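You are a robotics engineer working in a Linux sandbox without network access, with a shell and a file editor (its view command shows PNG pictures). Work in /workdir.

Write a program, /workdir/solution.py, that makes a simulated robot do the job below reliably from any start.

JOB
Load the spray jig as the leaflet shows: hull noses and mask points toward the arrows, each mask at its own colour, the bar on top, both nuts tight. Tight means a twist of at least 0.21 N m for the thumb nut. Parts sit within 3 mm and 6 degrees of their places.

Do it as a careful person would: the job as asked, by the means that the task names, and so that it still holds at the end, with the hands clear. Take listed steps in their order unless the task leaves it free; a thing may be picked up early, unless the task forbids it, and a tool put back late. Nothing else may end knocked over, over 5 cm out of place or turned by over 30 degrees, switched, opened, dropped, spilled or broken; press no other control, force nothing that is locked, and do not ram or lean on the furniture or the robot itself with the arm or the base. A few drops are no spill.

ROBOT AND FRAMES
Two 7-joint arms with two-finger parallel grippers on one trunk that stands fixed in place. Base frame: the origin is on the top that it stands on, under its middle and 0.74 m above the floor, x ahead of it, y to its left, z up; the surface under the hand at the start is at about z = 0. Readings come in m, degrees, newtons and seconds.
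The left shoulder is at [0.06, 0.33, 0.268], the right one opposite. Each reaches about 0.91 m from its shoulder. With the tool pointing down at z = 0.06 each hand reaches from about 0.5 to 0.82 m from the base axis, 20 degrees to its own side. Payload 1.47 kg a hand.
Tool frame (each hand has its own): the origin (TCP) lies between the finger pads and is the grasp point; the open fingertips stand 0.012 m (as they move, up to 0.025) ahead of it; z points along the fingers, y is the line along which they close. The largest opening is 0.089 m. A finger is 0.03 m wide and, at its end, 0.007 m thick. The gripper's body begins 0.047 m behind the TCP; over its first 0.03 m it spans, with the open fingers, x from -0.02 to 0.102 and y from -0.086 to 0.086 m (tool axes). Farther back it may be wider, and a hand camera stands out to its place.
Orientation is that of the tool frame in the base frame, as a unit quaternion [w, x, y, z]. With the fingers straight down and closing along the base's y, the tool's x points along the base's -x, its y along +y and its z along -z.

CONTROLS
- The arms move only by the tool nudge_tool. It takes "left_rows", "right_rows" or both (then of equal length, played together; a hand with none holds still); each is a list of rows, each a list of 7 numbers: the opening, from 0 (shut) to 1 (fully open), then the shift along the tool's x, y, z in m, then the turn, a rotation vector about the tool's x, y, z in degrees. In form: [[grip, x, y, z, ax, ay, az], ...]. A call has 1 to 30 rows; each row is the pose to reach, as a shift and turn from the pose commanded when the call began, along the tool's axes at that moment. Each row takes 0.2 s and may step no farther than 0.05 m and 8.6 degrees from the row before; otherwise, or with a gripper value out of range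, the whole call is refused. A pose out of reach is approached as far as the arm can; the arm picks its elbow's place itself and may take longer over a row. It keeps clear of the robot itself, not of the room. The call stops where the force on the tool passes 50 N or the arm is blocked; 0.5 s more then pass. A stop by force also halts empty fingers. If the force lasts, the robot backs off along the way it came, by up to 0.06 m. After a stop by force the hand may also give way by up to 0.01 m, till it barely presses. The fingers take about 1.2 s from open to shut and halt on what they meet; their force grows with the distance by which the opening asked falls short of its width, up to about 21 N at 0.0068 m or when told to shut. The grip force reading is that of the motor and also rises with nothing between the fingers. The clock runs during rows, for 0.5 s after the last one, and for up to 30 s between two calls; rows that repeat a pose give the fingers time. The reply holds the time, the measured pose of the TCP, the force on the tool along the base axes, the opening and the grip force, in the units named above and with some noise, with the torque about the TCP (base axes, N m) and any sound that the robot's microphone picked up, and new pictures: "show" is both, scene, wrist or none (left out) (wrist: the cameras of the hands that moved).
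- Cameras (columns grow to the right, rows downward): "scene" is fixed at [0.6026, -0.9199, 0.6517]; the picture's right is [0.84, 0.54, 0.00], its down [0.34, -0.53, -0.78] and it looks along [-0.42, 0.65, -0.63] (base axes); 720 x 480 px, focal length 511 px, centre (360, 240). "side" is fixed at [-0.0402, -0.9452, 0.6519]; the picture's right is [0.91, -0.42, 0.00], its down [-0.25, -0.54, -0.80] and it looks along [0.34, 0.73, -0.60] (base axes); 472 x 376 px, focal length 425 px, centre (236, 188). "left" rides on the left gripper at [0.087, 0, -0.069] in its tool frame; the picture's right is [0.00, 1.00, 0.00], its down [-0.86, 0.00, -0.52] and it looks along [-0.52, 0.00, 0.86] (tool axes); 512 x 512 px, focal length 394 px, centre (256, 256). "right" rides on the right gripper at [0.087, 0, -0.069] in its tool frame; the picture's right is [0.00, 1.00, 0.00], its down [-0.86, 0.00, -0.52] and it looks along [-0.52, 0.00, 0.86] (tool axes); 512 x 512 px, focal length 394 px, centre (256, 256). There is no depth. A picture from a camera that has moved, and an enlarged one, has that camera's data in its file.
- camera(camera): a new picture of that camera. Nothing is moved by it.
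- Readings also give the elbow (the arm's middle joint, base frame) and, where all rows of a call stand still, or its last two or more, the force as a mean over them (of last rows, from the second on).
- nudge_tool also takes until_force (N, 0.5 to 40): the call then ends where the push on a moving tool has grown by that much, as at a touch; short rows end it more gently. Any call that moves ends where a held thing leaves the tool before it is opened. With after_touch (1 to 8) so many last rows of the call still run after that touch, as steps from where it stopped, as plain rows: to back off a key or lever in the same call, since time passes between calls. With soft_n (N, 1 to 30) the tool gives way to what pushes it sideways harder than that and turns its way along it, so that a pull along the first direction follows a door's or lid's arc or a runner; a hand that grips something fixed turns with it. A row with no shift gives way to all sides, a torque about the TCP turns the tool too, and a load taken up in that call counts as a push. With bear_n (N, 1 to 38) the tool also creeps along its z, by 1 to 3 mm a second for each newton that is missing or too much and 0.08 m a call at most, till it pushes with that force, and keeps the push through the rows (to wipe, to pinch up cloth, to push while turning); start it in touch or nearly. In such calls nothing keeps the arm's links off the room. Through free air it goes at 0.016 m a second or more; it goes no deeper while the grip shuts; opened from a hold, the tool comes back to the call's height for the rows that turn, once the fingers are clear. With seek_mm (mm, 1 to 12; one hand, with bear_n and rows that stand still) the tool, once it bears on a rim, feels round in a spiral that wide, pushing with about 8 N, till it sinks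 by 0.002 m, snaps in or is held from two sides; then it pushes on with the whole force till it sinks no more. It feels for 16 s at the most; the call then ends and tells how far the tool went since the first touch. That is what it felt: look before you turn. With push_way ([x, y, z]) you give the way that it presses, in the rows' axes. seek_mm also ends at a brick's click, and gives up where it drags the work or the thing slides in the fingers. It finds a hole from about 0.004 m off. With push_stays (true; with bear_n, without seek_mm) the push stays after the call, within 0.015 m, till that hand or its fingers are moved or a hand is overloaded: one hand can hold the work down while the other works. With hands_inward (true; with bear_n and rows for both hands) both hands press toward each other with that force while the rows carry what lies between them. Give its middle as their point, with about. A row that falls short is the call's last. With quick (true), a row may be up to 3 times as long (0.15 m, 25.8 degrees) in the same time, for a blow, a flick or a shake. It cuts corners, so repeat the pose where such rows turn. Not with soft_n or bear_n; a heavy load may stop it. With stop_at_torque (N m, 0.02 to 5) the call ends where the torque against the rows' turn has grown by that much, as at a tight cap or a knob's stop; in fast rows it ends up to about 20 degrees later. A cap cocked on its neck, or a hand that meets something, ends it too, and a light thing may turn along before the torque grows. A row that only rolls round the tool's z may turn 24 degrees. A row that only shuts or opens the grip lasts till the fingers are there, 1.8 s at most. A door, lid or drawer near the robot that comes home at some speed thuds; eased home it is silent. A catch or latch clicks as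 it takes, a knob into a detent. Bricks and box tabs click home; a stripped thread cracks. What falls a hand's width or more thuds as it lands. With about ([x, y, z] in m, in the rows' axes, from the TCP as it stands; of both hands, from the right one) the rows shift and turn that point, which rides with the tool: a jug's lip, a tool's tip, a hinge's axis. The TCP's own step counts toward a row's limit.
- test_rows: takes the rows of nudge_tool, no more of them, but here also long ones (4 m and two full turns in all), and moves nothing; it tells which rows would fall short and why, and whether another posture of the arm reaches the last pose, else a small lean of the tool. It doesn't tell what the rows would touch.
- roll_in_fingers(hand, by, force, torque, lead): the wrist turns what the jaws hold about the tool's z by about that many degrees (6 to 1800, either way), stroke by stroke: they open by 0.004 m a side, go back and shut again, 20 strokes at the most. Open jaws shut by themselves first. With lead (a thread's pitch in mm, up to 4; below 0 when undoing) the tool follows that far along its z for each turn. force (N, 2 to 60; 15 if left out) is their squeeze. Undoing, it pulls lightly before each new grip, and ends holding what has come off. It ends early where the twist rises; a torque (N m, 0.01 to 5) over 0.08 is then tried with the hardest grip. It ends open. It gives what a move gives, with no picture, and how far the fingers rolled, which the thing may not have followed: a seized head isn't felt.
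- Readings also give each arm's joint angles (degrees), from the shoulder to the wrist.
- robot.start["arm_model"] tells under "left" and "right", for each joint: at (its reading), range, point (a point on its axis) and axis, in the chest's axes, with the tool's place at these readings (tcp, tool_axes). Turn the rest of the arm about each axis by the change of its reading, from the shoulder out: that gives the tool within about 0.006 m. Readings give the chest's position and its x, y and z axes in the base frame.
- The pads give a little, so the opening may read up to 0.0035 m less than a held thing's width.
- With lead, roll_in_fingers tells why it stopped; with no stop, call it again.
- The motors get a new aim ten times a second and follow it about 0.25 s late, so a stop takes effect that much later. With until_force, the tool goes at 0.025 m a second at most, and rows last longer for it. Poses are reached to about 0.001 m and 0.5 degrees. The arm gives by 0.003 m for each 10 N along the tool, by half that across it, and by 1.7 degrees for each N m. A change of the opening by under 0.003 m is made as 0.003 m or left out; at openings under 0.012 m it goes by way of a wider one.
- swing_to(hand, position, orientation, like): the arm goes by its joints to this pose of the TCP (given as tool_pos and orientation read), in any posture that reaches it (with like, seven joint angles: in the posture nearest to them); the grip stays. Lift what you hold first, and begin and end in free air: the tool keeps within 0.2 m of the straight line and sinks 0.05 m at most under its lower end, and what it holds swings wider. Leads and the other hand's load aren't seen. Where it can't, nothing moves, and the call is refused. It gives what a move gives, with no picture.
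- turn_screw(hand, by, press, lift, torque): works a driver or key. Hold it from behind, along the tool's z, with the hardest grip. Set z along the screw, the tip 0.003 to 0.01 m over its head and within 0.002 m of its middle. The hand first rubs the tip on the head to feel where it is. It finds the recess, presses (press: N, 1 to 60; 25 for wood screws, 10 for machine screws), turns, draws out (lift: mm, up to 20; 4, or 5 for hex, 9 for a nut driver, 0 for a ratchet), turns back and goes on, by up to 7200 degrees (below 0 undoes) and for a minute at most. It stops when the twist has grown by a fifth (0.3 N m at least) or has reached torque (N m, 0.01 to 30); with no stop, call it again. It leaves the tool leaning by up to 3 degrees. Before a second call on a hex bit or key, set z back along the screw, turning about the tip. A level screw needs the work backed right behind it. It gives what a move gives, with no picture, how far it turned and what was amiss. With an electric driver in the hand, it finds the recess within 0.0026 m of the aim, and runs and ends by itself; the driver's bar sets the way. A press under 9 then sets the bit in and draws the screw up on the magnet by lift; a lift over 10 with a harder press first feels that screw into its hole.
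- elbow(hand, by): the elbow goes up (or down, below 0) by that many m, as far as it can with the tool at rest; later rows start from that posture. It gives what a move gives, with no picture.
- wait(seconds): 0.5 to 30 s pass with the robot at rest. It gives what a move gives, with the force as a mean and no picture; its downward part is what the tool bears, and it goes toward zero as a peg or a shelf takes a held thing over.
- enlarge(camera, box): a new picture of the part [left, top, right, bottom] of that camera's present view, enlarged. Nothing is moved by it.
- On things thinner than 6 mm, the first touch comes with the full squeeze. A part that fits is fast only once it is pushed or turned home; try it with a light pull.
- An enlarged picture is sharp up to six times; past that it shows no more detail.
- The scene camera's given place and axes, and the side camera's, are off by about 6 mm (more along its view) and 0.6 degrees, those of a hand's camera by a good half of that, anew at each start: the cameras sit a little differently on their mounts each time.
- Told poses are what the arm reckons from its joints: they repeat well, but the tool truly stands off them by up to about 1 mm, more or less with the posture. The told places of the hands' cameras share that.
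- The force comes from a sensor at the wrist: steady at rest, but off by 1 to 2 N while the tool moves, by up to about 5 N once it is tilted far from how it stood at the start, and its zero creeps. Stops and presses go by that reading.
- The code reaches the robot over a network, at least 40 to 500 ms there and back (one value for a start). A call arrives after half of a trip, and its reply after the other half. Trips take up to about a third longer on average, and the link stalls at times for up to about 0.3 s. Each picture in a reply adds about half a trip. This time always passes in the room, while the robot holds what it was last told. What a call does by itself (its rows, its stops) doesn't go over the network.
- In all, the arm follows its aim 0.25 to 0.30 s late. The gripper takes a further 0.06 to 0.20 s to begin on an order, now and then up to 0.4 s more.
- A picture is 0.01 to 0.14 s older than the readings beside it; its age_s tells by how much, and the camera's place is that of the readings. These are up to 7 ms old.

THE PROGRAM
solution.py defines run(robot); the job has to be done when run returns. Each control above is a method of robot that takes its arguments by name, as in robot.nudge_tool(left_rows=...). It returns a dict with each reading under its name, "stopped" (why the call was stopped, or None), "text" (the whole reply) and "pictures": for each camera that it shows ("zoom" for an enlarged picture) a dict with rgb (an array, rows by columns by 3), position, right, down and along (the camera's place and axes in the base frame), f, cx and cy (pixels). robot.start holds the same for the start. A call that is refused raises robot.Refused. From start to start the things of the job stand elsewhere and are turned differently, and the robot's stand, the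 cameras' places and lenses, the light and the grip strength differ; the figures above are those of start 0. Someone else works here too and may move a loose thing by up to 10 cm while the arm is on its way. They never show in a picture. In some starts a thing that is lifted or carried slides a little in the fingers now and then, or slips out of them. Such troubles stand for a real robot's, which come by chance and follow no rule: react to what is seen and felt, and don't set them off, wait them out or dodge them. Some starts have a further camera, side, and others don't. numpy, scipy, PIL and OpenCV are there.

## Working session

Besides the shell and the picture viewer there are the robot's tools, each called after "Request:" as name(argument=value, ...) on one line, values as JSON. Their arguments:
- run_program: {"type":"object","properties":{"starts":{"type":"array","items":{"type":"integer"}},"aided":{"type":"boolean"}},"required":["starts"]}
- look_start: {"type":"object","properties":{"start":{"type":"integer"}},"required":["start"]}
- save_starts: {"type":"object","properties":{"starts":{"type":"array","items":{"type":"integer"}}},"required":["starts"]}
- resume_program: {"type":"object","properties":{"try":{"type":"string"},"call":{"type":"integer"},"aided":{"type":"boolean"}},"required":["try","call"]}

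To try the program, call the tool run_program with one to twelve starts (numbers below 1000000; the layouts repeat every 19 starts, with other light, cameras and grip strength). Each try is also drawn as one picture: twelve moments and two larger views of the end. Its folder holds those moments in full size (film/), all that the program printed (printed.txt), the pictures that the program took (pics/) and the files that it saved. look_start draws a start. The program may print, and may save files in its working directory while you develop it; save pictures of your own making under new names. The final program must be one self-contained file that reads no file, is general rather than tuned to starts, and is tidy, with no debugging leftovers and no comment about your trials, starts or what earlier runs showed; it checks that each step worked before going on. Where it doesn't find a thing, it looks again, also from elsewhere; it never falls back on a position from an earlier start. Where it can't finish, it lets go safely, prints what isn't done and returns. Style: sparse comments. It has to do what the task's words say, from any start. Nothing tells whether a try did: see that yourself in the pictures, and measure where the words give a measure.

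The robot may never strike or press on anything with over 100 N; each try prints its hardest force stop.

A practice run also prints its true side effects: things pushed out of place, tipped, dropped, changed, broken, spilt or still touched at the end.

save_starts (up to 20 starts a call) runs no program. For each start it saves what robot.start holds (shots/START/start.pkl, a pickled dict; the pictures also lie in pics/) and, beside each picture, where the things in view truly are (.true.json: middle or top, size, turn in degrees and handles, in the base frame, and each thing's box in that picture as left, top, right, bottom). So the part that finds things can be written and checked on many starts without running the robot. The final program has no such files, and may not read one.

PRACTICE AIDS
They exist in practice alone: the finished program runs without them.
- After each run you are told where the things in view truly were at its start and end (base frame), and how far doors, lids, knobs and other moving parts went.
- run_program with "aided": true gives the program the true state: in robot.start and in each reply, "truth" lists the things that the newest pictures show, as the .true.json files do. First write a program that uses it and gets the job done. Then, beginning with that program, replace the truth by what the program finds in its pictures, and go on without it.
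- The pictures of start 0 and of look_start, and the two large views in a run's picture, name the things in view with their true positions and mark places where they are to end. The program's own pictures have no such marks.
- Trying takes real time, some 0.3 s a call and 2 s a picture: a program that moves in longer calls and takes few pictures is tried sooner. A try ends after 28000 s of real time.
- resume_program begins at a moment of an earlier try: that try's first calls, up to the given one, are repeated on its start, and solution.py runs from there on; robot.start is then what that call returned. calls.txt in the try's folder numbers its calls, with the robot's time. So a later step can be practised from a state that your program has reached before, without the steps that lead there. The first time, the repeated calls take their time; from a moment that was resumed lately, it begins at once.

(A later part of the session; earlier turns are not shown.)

Request:
run_program(starts=[236,237,238,239,240,241,242,243,244,245,246,247])

```text
start 236: the program ran to its end; ended at 952 s after 404 calls; force stops 0; side effects: none; picture: runs/082_start236/film.png
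truly, at the start (base frame, m): spray jig middle [0.262, 0.03, 0.041], turned -90.0 degrees; plain sand casting middle [0.427, 0.451, 0.011], turned 103.0 degrees; green spray mask middle [0.276, -0.38, 0.015], turned -82.0 degrees; plain sand casting middle [0.281, 0.28, 0.011], turned -92.0 degrees; brown spray mask middle [0.281, -0.192, 0.015], turned -78.0 degrees; plain sand casting middle [0.22, 0.528, 0.011], turned 114.0 degrees; white spray mask middle [0.266, -0.288, 0.015], turned 89.0 degrees; clamp bar middle [0.378, 0.06, 0.006], turned -88.0 degrees; thumb nut middle [0.383, 0.261, 0.008], turned -106.0 degrees; thumb nut middle [0.398, -0.161, 0.008], turned 12.0 degrees; spray jig leaflet middle [0.565, 0.03, 0.133], turned -90.0 degrees; green paint jar middle [0.606, -0.29, 0.036], turned -102.0 degrees; brown paint jar middle [0.618, -0.365, 0.036], turned -88.0 degrees; white paint jar middle [0.606, -0.44, 0.036], turned -74.0 degrees
truly, at the end (base frame, m): spray jig middle [0.262, 0.031, 0.041], turned -90.0 degrees; plain sand casting middle [0.271, -0.059, 0.025], turned -90.0 degrees; green spray mask middle [0.267, 0.121, 0.042], turned -90.0 degrees; plain sand casting middle [0.27, 0.03, 0.025], turned -90.0 degrees; brown spray mask middle [0.266, 0.029, 0.042], turned -90.0 degrees; plain sand casting middle [0.271, 0.12, 0.025], turned -90.0 degrees; white spray mask middle [0.266, -0.059, 0.042], turned -90.0 degrees; clamp bar middle [0.267, 0.03, 0.063], turned -90.0 degrees; thumb nut middle [0.267, 0.179, 0.076], turned -119.0 degrees; thumb nut middle [0.267, -0.117, 0.076], turned 0.0 degrees
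load: the white mask has been moved
The jig is loaded and both nuts are tight.

start 237: the program ran to its end; ended at 1228 s after 460 calls; force stops 0; side effects: none; picture: runs/082_start237/film.png
truly, at the start (base frame, m): spray jig middle [0.212, -0.02, 0.041], turned -90.0 degrees; plain sand casting middle [0.06, 0.168, 0.011], turned -71.0 degrees; green spray mask middle [0.151, -0.488, 0.015], turned -169.0 degrees; plain sand casting middle [0.188, 0.278, 0.011], turned -11.0 degrees; brown spray mask middle [0.181, -0.237, 0.015], turned -87.0 degrees; plain sand casting middle [0.214, 0.472, 0.011], turned -18.0 degrees; white spray mask middle [0.22, -0.374, 0.015], turned -89.0 degrees; clamp bar middle [0.333, -0.037, 0.006], turned -92.0 degrees; thumb nut middle [0.405, 0.294, 0.008], turned 173.0 degrees; thumb nut middle [0.278, -0.306, 0.008], turned -120.0 degrees; spray jig leaflet middle [0.478, 0.02, 0.133], turned -89.0 degrees; white paint jar middle [0.556, -0.49, 0.036], turned -74.0 degrees; brown paint jar middle [0.568, -0.415, 0.036], turned -88.0 degrees; green paint jar middle [0.556, -0.34, 0.036], turned -102.0 degrees
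truly, at the end (base frame, m): spray jig middle [0.212, -0.02, 0.041], turned -90.0 degrees; plain sand casting middle [0.221, -0.02, 0.025], turned -90.0 degrees; green spray mask middle [0.216, 0.071, 0.042], turned -90.0 degrees; plain sand casting middle [0.22, 0.07, 0.025], turned -90.0 degrees; brown spray mask middle [0.216, -0.02, 0.042], turned -90.0 degrees; plain sand casting middle [0.221, -0.109, 0.025], turned -90.0 degrees; white spray mask middle [0.217, -0.109, 0.042], turned -90.0 degrees; clamp bar middle [0.217, -0.02, 0.063], turned -90.0 degrees; thumb nut middle [0.216, 0.128, 0.076], turned 157.0 degrees; thumb nut middle [0.217, -0.168, 0.076], turned -136.0 degrees
load: the fingers didn't get down to the hull
load: the hull lies otherwise than planned for
load: the hull lies otherwise than planned for
The jig is loaded and both nuts are tight.

start 238: the program ran to its end; ended at 926 s after 397 calls; force stops 0; side effects: none; picture: runs/082_start238/film.png
truly, at the start (base frame, m): spray jig middle [0.312, 0.03, 0.041], turned -90.0 degrees; plain sand casting middle [0.352, 0.24, 0.011], turned 95.0 degrees; green spray mask middle [0.456, -0.343, 0.015], turned 129.0 degrees; plain sand casting middle [0.316, 0.338, 0.011], turned -139.0 degrees; brown spray mask middle [0.25, -0.197, 0.015], turned -102.0 degrees; plain sand casting middle [0.529, 0.376, 0.011], turned 111.0 degrees; white spray mask middle [0.299, -0.323, 0.015], turned 112.0 degrees; clamp bar middle [0.433, -0.033, 0.006], turned -94.0 degrees; thumb nut middle [0.465, 0.203, 0.008], turned 53.0 degrees; thumb nut middle [0.509, -0.229, 0.008], turned 105.0 degrees; spray jig leaflet middle [0.615, 0.03, 0.133], turned -90.0 degrees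; green paint jar middle [0.656, -0.29, 0.036], turned -102.0 degrees; brown paint jar middle [0.668, -0.365, 0.036], turned -88.0 degrees; white paint jar middle [0.656, -0.44, 0.036], turned -74.0 degrees
truly, at the end (base frame, m): spray jig middle [0.312, 0.03, 0.041], turned -90.0 degrees; plain sand casting middle [0.322, 0.121, 0.025], turned -90.0 degrees; green spray mask middle [0.318, 0.121, 0.042], turned -90.0 degrees; plain sand casting middle [0.321, 0.03, 0.025], turned -90.0 degrees; brown spray mask middle [0.317, 0.03, 0.042], turned -90.0 degrees; plain sand casting middle [0.321, -0.06, 0.025], turned -90.0 degrees; white spray mask middle [0.317, -0.06, 0.042], turned -90.0 degrees; clamp bar middle [0.318, 0.03, 0.063], turned -90.0 degrees; thumb nut middle [0.317, 0.178, 0.076], turned 37.0 degrees; thumb nut middle [0.316, -0.118, 0.076], turned 89.0 degrees
load: stopped in row 5 (left hand): the held thing left the tool; the commanded pose is now the measured one
load: the white mask has been moved
The jig is loaded and both nuts are tight.

start 239: the program ran to its end; ended at 1140 s after 428 calls; force stops 0; side effects: none; picture: runs/082_start239/film.png
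truly, at the start (base frame, m): spray jig middle [0.284, 0.174, 0.041], turned -94.0 degrees; plain sand casting middle [0.46, 0.541, 0.011], turned -121.0 degrees; green spray mask middle [0.309, -0.286, 0.015], turned -132.0 degrees; plain sand casting middle [0.312, 0.435, 0.011], turned -121.0 degrees; brown spray mask middle [0.286, -0.056, 0.015], turned -80.0 degrees; plain sand casting middle [0.172, 0.441, 0.011], turned -53.0 degrees; white spray mask middle [0.352, -0.156, 0.015], turned 71.0 degrees; clamp bar middle [0.487, 0.159, 0.006], turned -91.0 degrees; thumb nut middle [0.435, 0.441, 0.008], turned -55.0 degrees; thumb nut middle [0.424, -0.031, 0.008], turned -123.0 degrees; spray jig leaflet middle [0.622, 0.187, 0.133], turned -90.0 degrees; green paint jar middle [0.656, -0.14, 0.036], turned -102.0 degrees; brown paint jar middle [0.668, -0.215, 0.036], turned -88.0 degrees; white paint jar middle [0.656, -0.29, 0.036], turned -74.0 degrees
truly, at the end (base frame, m): spray jig middle [0.284, 0.174, 0.041], turned -94.0 degrees; plain sand casting middle [0.287, 0.084, 0.025], turned -94.0 degrees; green spray mask middle [0.295, 0.264, 0.042], turned -94.0 degrees; plain sand casting middle [0.294, 0.173, 0.025], turned -94.0 degrees; brown spray mask middle [0.289, 0.174, 0.042], turned -94.0 degrees; plain sand casting middle [0.299, 0.263, 0.025], turned -94.0 degrees; white spray mask middle [0.283, 0.084, 0.042], turned -93.0 degrees; clamp bar middle [0.289, 0.173, 0.063], turned -94.0 degrees; thumb nut middle [0.279, 0.026, 0.076], turned -162.0 degrees; thumb nut middle [0.299, 0.321, 0.076], turned -50.0 degrees
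load: stopped in row 5 (left hand): the held thing left the tool; the commanded pose is now the measured one
load: the green mask has been moved
load: stopped in row 6 (left hand): the held thing left the tool; the commanded pose is now the measured one
The jig is loaded and both nuts are tight.

start 240: the program ran to its end; ended at 894 s after 371 calls; force stops 0; side effects: none; picture: runs/082_start240/film.png
truly, at the start (base frame, m): spray jig middle [0.312, 0.18, 0.041], turned -90.0 degrees; plain sand casting middle [0.219, 0.428, 0.011], turned -11.0 degrees; green spray mask middle [0.459, -0.307, 0.015], turned 130.0 degrees; plain sand casting middle [0.483, 0.531, 0.011], turned -51.0 degrees; brown spray mask middle [0.255, -0.051, 0.015], turned 87.0 degrees; plain sand casting middle [0.336, 0.555, 0.011], turned -90.0 degrees; white spray mask middle [0.365, -0.169, 0.015], turned 91.0 degrees; clamp bar middle [0.441, 0.18, 0.006], turned -90.0 degrees; thumb nut middle [0.336, 0.441, 0.008], turned -161.0 degrees; thumb nut middle [0.575, -0.058, 0.008], turned -115.0 degrees; spray jig leaflet middle [0.591, 0.211, 0.133], turned -83.0 degrees; green paint jar middle [0.656, -0.14, 0.036], turned -102.0 degrees
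truly, at the end (base frame, m): spray jig middle [0.312, 0.18, 0.041], turned -90.0 degrees; plain sand casting middle [0.321, 0.271, 0.025], turned -90.0 degrees; green spray mask middle [0.317, 0.271, 0.042], turned -90.0 degrees; plain sand casting middle [0.32, 0.09, 0.025], turned -90.0 degrees; brown spray mask middle [0.317, 0.181, 0.042], turned -90.0 degrees; plain sand casting middle [0.32, 0.181, 0.025], turned -90.0 degrees; white spray mask middle [0.317, 0.09, 0.042], turned -90.0 degrees; clamp bar middle [0.317, 0.181, 0.063], turned -90.0 degrees; thumb nut middle [0.317, 0.328, 0.076], turned -176.0 degrees; thumb nut middle [0.317, 0.032, 0.076], turned -129.0 degrees
The jig is loaded and both nuts are tight.

start 241: the program ran to its end; ended at 900 s after 398 calls; force stops 0; side effects: none; picture: runs/082_start241/film.png
truly, at the start (base frame, m): spray jig middle [0.235, 0.068, 0.041], turned -99.0 degrees; plain sand casting middle [0.296, 0.321, 0.011], turned -87.0 degrees; green spray mask middle [0.293, -0.367, 0.015], turned 48.0 degrees; plain sand casting middle [0.299, 0.422, 0.011], turned 84.0 degrees; brown spray mask middle [0.351, -0.161, 0.015], turned -88.0 degrees; plain sand casting middle [0.374, 0.52, 0.011], turned -56.0 degrees; white spray mask middle [0.202, -0.235, 0.015], turned 91.0 degrees; clamp bar middle [0.396, 0.16, 0.006], turned 91.0 degrees; thumb nut middle [0.397, 0.374, 0.008], turned 47.0 degrees; thumb nut middle [0.395, -0.232, 0.008], turned -53.0 degrees; spray jig leaflet middle [0.59, 0.097, 0.133], turned -99.0 degrees; green paint jar middle [0.656, -0.24, 0.036], turned -102.0 degrees; brown paint jar middle [0.668, -0.315, 0.036], turned -88.0 degrees; white paint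 jar middle [0.656, -0.39, 0.036], turned -74.0 degrees
truly, at the end (base frame, m): spray jig middle [0.235, 0.069, 0.041], turned -99.0 degrees; plain sand casting middle [0.244, 0.067, 0.025], turned -99.0 degrees; green spray mask middle [0.255, 0.158, 0.042], turned -99.0 degrees; plain sand casting middle [0.259, 0.157, 0.025], turned -99.0 degrees; brown spray mask middle [0.24, 0.068, 0.042], turned -99.0 degrees; plain sand casting middle [0.231, -0.021, 0.025], turned -99.0 degrees; white spray mask middle [0.226, -0.02, 0.042], turned -99.0 degrees; clamp bar middle [0.24, 0.067, 0.063], turned 81.0 degrees; thumb nut middle [0.263, 0.214, 0.076], turned 25.0 degrees; thumb nut middle [0.217, -0.078, 0.076], turned 15.0 degrees
The jig is loaded and both nuts are tight.

start 242: the program ran to its end; ended at 941 s after 390 calls; force stops 0; side effects: none; picture: runs/082_start242/film.png
truly, at the start (base frame, m): spray jig middle [0.262, 0.18, 0.041], turned -90.0 degrees; plain sand casting middle [0.435, 0.578, 0.011], turned -156.0 degrees; green spray mask middle [0.416, -0.302, 0.015], turned -21.0 degrees; plain sand casting middle [0.077, 0.473, 0.011], turned 52.0 degrees; brown spray mask middle [0.162, -0.049, 0.015], turned -91.0 degrees; plain sand casting middle [0.276, 0.505, 0.011], turned 144.0 degrees; white spray mask middle [0.381, -0.165, 0.015], turned 62.0 degrees; clamp bar middle [0.372, 0.159, 0.006], turned -91.0 degrees; thumb nut middle [0.387, 0.42, 0.008], turned 145.0 degrees; thumb nut middle [0.437, -0.071, 0.008], turned 110.0 degrees; spray jig leaflet middle [0.545, 0.195, 0.133], turned -90.0 degrees; green paint jar middle [0.606, -0.14, 0.036], turned -102.0 degrees; brown paint jar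 middle [0.618, -0.215, 0.036], turned -88.0 degrees; white paint jar middle [0.606, -0.29, 0.036], turned -74.0 degrees
truly, at the end (base frame, m): spray jig middle [0.262, 0.18, 0.041], turned -90.0 degrees; plain sand casting middle [0.271, 0.271, 0.025], turned -90.0 degrees; green spray mask middle [0.267, 0.271, 0.042], turned -90.0 degrees; plain sand casting middle [0.271, 0.18, 0.025], turned -90.0 degrees; brown spray mask middle [0.267, 0.18, 0.042], turned -90.0 degrees; plain sand casting middle [0.271, 0.09, 0.025], turned -90.0 degrees; white spray mask middle [0.267, 0.091, 0.042], turned -91.0 degrees; clamp bar middle [0.267, 0.18, 0.063], turned -90.0 degrees; thumb nut middle [0.266, 0.032, 0.076], turned 36.0 degrees; thumb nut middle [0.267, 0.328, 0.076], turned 96.0 degrees
The jig is loaded and both nuts are tight.

start 243: the program ran to its end; ended at 1166 s after 418 calls; force stops 0; side effects: none; picture: runs/082_start243/film.png
truly, at the start (base frame, m): spray jig middle [0.262, 0.13, 0.041], turned -90.0 degrees; plain sand casting middle [0.207, 0.358, 0.011], turned 102.0 degrees; green spray mask middle [0.251, -0.334, 0.015], turned 144.0 degrees; plain sand casting middle [0.259, 0.457, 0.011], turned -61.0 degrees; brown spray mask middle [0.439, -0.177, 0.015], turned -13.0 degrees; plain sand casting middle [0.213, 0.589, 0.011], turned 61.0 degrees; white spray mask middle [0.077, -0.195, 0.015], turned 109.0 degrees; clamp bar middle [0.392, 0.136, 0.006], turned -84.0 degrees; thumb nut middle [0.364, 0.383, 0.008], turned 68.0 degrees; thumb nut middle [0.412, -0.074, 0.008], turned -103.0 degrees; spray jig leaflet middle [0.55, 0.214, 0.133], turned -86.0 degrees; green paint jar middle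 [0.606, -0.19, 0.036], turned -102.0 degrees; brown paint jar middle [0.618, -0.265, 0.036], turned -88.0 degrees; white paint jar middle [0.606, -0.34, 0.036], turned -74.0 degrees
truly, at the end (base frame, m): spray jig middle [0.262, 0.13, 0.041], turned -90.0 degrees; plain sand casting middle [0.271, 0.131, 0.025], turned -90.0 degrees; green spray mask middle [0.267, 0.221, 0.042], turned -90.0 degrees; plain sand casting middle [0.271, 0.221, 0.025], turned -90.0 degrees; brown spray mask middle [0.267, 0.131, 0.042], turned -90.0 degrees; plain sand casting middle [0.27, 0.04, 0.025], turned -90.0 degrees; white spray mask middle [0.266, 0.04, 0.042], turned -90.0 degrees; clamp bar middle [0.267, 0.13, 0.063], turned -90.0 degrees; thumb nut middle [0.267, -0.018, 0.076], turned -37.0 degrees; thumb nut middle [0.267, 0.278, 0.076], turned -118.0 degrees
load: stopped in row 4 (right hand): the held thing left the tool; the commanded pose is now the measured one
The jig is loaded and both nuts are tight.

start 244: the program ran to its end; ended at 1116 s after 422 calls; force stops 0; side effects: none; picture: runs/082_start244/film.png
truly, at the start (base frame, m): spray jig middle [0.312, 0.18, 0.041], turned -90.0 degrees; plain sand casting middle [0.186, 0.42, 0.011], turned -68.0 degrees; green spray mask middle [0.439, -0.245, 0.015], turned -91.0 degrees; plain sand casting middle [0.526, 0.504, 0.011], turned 179.0 degrees; brown spray mask middle [0.187, -0.054, 0.015], turned 95.0 degrees; plain sand casting middle [0.321, 0.527, 0.011], turned 4.0 degrees; white spray mask middle [0.209, -0.15, 0.015], turned 90.0 degrees; clamp bar middle [0.438, 0.17, 0.006], turned -95.0 degrees; thumb nut middle [0.382, 0.404, 0.008], turned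 -167.0 degrees; thumb nut middle [0.403, -0.179, 0.008], turned -5.0 degrees; spray jig leaflet middle [0.613, 0.181, 0.133], turned -90.0 degrees; green paint jar middle [0.656, -0.14, 0.036], turned -102.0 degrees; brown paint jar middle [0.668, -0.215, 0.036], turned -88.0 degrees; white paint jar middle [0.656, -0.29, 0.036], turned -74.0 degrees
truly, at the end (base frame, m): spray jig middle [0.312, 0.18, 0.041], turned -90.0 degrees; plain sand casting middle [0.322, 0.27, 0.025], turned -90.0 degrees; green spray mask middle [0.318, 0.271, 0.042], turned -90.0 degrees; plain sand casting middle [0.321, 0.091, 0.025], turned -90.0 degrees; brown spray mask middle [0.318, 0.18, 0.042], turned -90.0 degrees; plain sand casting middle [0.322, 0.18, 0.025], turned -90.0 degrees; white spray mask middle [0.317, 0.091, 0.042], turned -90.0 degrees; clamp bar middle [0.317, 0.179, 0.063], turned -90.0 degrees; thumb nut middle [0.317, 0.032, 0.076], turned 88.0 degrees; thumb nut middle [0.317, 0.328, 0.076], turned 69.0 degrees
load: stopped in row 6 (left hand): the held thing left the tool; the commanded pose is now the measured one
load: stopped in row 6 (left hand): the held thing left the tool; the commanded pose is now the measured one
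The jig is loaded and both nuts are tight.

start 245: the program ran to its end; ended at 967 s after 392 calls; force stops 0; side effects: none; picture: runs/082_start245/film.png
truly, at the start (base frame, m): spray jig middle [0.262, 0.18, 0.041], turned -90.0 degrees; plain sand casting middle [0.47, 0.471, 0.011], turned 110.0 degrees; green spray mask middle [0.28, -0.273, 0.015], turned -1.0 degrees; plain sand casting middle [0.139, 0.536, 0.011], turned -25.0 degrees; brown spray mask middle [0.331, -0.047, 0.015], turned -84.0 degrees; plain sand casting middle [0.215, 0.698, 0.011], turned -132.0 degrees; white spray mask middle [0.241, -0.126, 0.015], turned 91.0 degrees; clamp bar middle [0.403, 0.202, 0.006], turned -87.0 degrees; thumb nut middle [0.26, 0.396, 0.008], turned 109.0 degrees; thumb nut middle [0.442, -0.133, 0.008], turned 169.0 degrees; spray jig leaflet middle [0.549, 0.18, 0.133], turned -86.0 degrees; green paint jar middle [0.606, -0.14, 0.036], turned -102.0 degrees; brown paint jar middle [0.618, -0.215, 0.036], turned -88.0 degrees; white paint jar middle [0.606, -0.29, 0.036], turned -74.0 degrees
truly, at the end (base frame, m): spray jig middle [0.262, 0.18, 0.041], turned -90.0 degrees; plain sand casting middle [0.271, 0.271, 0.025], turned -90.0 degrees; green spray mask middle [0.267, 0.27, 0.042], turned -90.0 degrees; plain sand casting middle [0.271, 0.18, 0.025], turned -90.0 degrees; brown spray mask middle [0.267, 0.18, 0.042], turned -90.0 degrees; plain sand casting middle [0.272, 0.09, 0.025], turned -90.0 degrees; white spray mask middle [0.268, 0.091, 0.042], turned -90.0 degrees; clamp bar middle [0.267, 0.181, 0.063], turned -90.0 degrees; thumb nut middle [0.267, 0.032, 0.076], turned 5.0 degrees; thumb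 nut middle [0.266, 0.328, 0.076], turned 156.0 degrees
fasten: the grip on the nut is wrong
fasten: the nut lies otherwise than planned for
The jig is loaded and both nuts are tight.

start 246: the program ran to its end; ended at 1175 s after 499 calls; force stops 0; side effects: none; picture: runs/082_start246/film.png
truly, at the start (base frame, m): spray jig middle [0.312, 0.13, 0.041], turned -90.0 degrees; plain sand casting middle [0.388, 0.364, 0.011], turned 86.0 degrees; green spray mask middle [0.301, -0.368, 0.015], turned -12.0 degrees; plain sand casting middle [0.159, 0.405, 0.011], turned -81.0 degrees; brown spray mask middle [0.339, -0.123, 0.015], turned -103.0 degrees; plain sand casting middle [0.331, 0.557, 0.011], turned -31.0 degrees; white spray mask middle [0.502, -0.235, 0.015], turned -104.0 degrees; clamp bar middle [0.437, 0.05, 0.006], turned -89.0 degrees; thumb nut middle [0.423, 0.451, 0.008], turned -122.0 degrees; thumb nut middle [0.506, -0.119, 0.008], turned 172.0 degrees; spray jig leaflet middle [0.615, 0.13, 0.133], turned -90.0 degrees; green paint jar middle [0.656, -0.19, 0.036], turned -102.0 degrees; brown paint jar middle [0.668, -0.265, 0.036], turned -88.0 degrees; white paint jar middle [0.656, -0.34, 0.036], turned -74.0 degrees
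truly, at the end (base frame, m): spray jig middle [0.312, 0.13, 0.041], turned -90.0 degrees; plain sand casting middle [0.321, 0.22, 0.025], turned -90.0 degrees; green spray mask middle [0.317, 0.22, 0.042], turned -90.0 degrees; plain sand casting middle [0.321, 0.13, 0.025], turned -90.0 degrees; brown spray mask middle [0.316, 0.13, 0.042], turned -90.0 degrees; plain sand casting middle [0.321, 0.04, 0.025], turned -90.0 degrees; white spray mask middle [0.317, 0.04, 0.042], turned -90.0 degrees; clamp bar middle [0.317, 0.131, 0.063], turned -90.0 degrees; thumb nut middle [0.317, 0.278, 0.076], turned -121.0 degrees; thumb nut middle [0.317, -0.018, 0.076], turned -111.0 degrees
load: the hull has shifted in the fingers
fasten: stopped in row 5 (left hand): the held thing left the tool; the commanded pose is now the measured one
fasten: the upturned nut lies otherwise than planned for
fasten: stopped in row 4 (left hand): the held thing left the tool; the commanded pose is now the measured one
fasten: the upturned nut lies otherwise than planned for
fasten: the nut had to be turned over
The jig is loaded and both nuts are tight.

start 247: the program ran to its end; ended at 1236 s after 564 calls; force stops 0; side effects: none; picture: runs/082_start247/film.png
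truly, at the start (base frame, m): spray jig middle [0.312, -0.12, 0.041], turned -90.0 degrees; plain sand casting middle [0.11, 0.092, 0.011], turned 95.0 degrees; green spray mask middle [0.187, -0.541, 0.015], turned -60.0 degrees; plain sand casting middle [0.364, 0.204, 0.011], turned -166.0 degrees; brown spray mask middle [0.252, -0.363, 0.015], turned -63.0 degrees; plain sand casting middle [0.17, 0.232, 0.011], turned -178.0 degrees; white spray mask middle [0.409, -0.533, 0.015], turned 1.0 degrees; clamp bar middle [0.448, -0.053, 0.006], turned -83.0 degrees; thumb nut middle [0.542, 0.167, 0.008], turned -79.0 degrees; thumb nut middle [0.389, -0.419, 0.008], turned 30.0 degrees; spray jig leaflet middle [0.607, -0.121, 0.133], turned -86.0 degrees; green paint jar middle [0.656, -0.44, 0.036], turned -102.0 degrees; brown paint jar middle [0.668, -0.515, 0.036], turned -88.0 degrees; white paint jar middle [0.656, -0.59, 0.036], turned -74.0 degrees
truly, at the end (base frame, m): spray jig middle [0.312, -0.12, 0.041], turned -90.0 degrees; plain sand casting middle [0.321, -0.03, 0.025], turned -90.0 degrees; green spray mask middle [0.318, -0.03, 0.042], turned -90.0 degrees; plain sand casting middle [0.322, -0.21, 0.025], turned -90.0 degrees; brown spray mask middle [0.317, -0.121, 0.042], turned -90.0 degrees; plain sand casting middle [0.321, -0.12, 0.025], turned -90.0 degrees; white spray mask middle [0.317, -0.21, 0.042], turned -90.0 degrees; clamp bar middle [0.317, -0.12, 0.063], turned -90.0 degrees; thumb nut middle [0.317, -0.268, 0.076], turned 152.0 degrees; thumb nut middle [0.317, 0.028, 0.076], turned 106.0 degrees
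load: the hull has been moved
load: no way to carry the hull
load: stopped in row 6 (right hand): the held thing left the tool; the commanded pose is now the measured one
load: stopped in row 5 (right hand): the held thing left the tool; the commanded pose is now the measured one
fasten: stopped in row 6 (left hand): the held thing left the tool; the commanded pose is now the measured one
fasten: the upturned nut lies otherwise than planned for
fasten: stopped in row 5 (right hand): the held thing left the tool; the commanded pose is now the measured one
fasten: the upturned nut lies otherwise than planned for
fasten: the nut had to be turned over
The jig is loaded and both nuts are tight.
```

```bash
cd /workdir; ls runs/082_start236; cat summ.py | head -60; echo ------; cat tight.py | head -60; echo; grep -n "roll_in" runs/082_start236/calls.txt | cut -c1-400
```

```text
calls.txt
film
film.png
pics
printed.txt
solution.py
import json,glob,pickle,sys
for s in range(19):
    d=pickle.load(open(f'shots/{s}/start.pkl','rb'))
    th={}
    for f in glob.glob(f'shots/{s}/pics/*.true.json'):
        for t in json.load(open(f))['things']:
            th[(t['name'],tuple(t['centre']))]=t
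    print('---',s,list(d['pictures']), d['left_tool_pos'],d['right_tool_pos'], d['chest position'])
    for k in sorted(th):
        t=th[k]
        if 'jar' in k[0]: continue
        print('  ',t['name'],t['centre'],t['size'],t['yaw'],t['tilt'],{a:b for a,b in t.items() if a not in('name','centre','size','yaw','tilt','box','foot_top_z')})
print(d.keys()); print(d['text']); print(d['arm_model'])
------
import glob,re,sys,numpy as np
for d in sorted(sum((glob.glob('runs/%s_start*'%p) for p in sys.argv[1:]),[])):
    try: L=open(d+'/log.txt').read()
    except: continue
    L=L.split('>>> The jig is loaded')[0]
    out=[]
    for sec in L.split('tighten nut')[1:]:
        y=[float(re.findall(r'[-\d.]+',m)[-1]) for m in re.findall(r'see_nut nut.*err.*',sec)[:2]]
        rolls=re.findall(r'fingers rolled: (\S+) \| strokes: (\d+)( \| stopped)?',sec)
        if len(y)==2: out.append('%5.1f (%s)'%((y[1]-y[0]+180)%360-180,' '.join('%d%s'%(float(a),'!' if c else '') for a,b,c in rolls[4:])))
    print(d[5:],'  '.join(out))

300:300 524.1 s roll_in_fingers
304:304 563.3 s roll_in_fingers
308:308 602.5 s roll_in_fingers
313:313 643.5 s roll_in_fingers
317:317 664.4 s roll_in_fingers
324:324 680.3 s roll_in_fingers
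368:368 776.9 s roll_in_fingers
372:372 817.2 s roll_in_fingers
380:380 861.9 s roll_in_fingers
388:388 906.3 s roll_in_fingers
393:393 928.8 s roll_in_fingers
400:400 945.7 s roll_in_fingers
```

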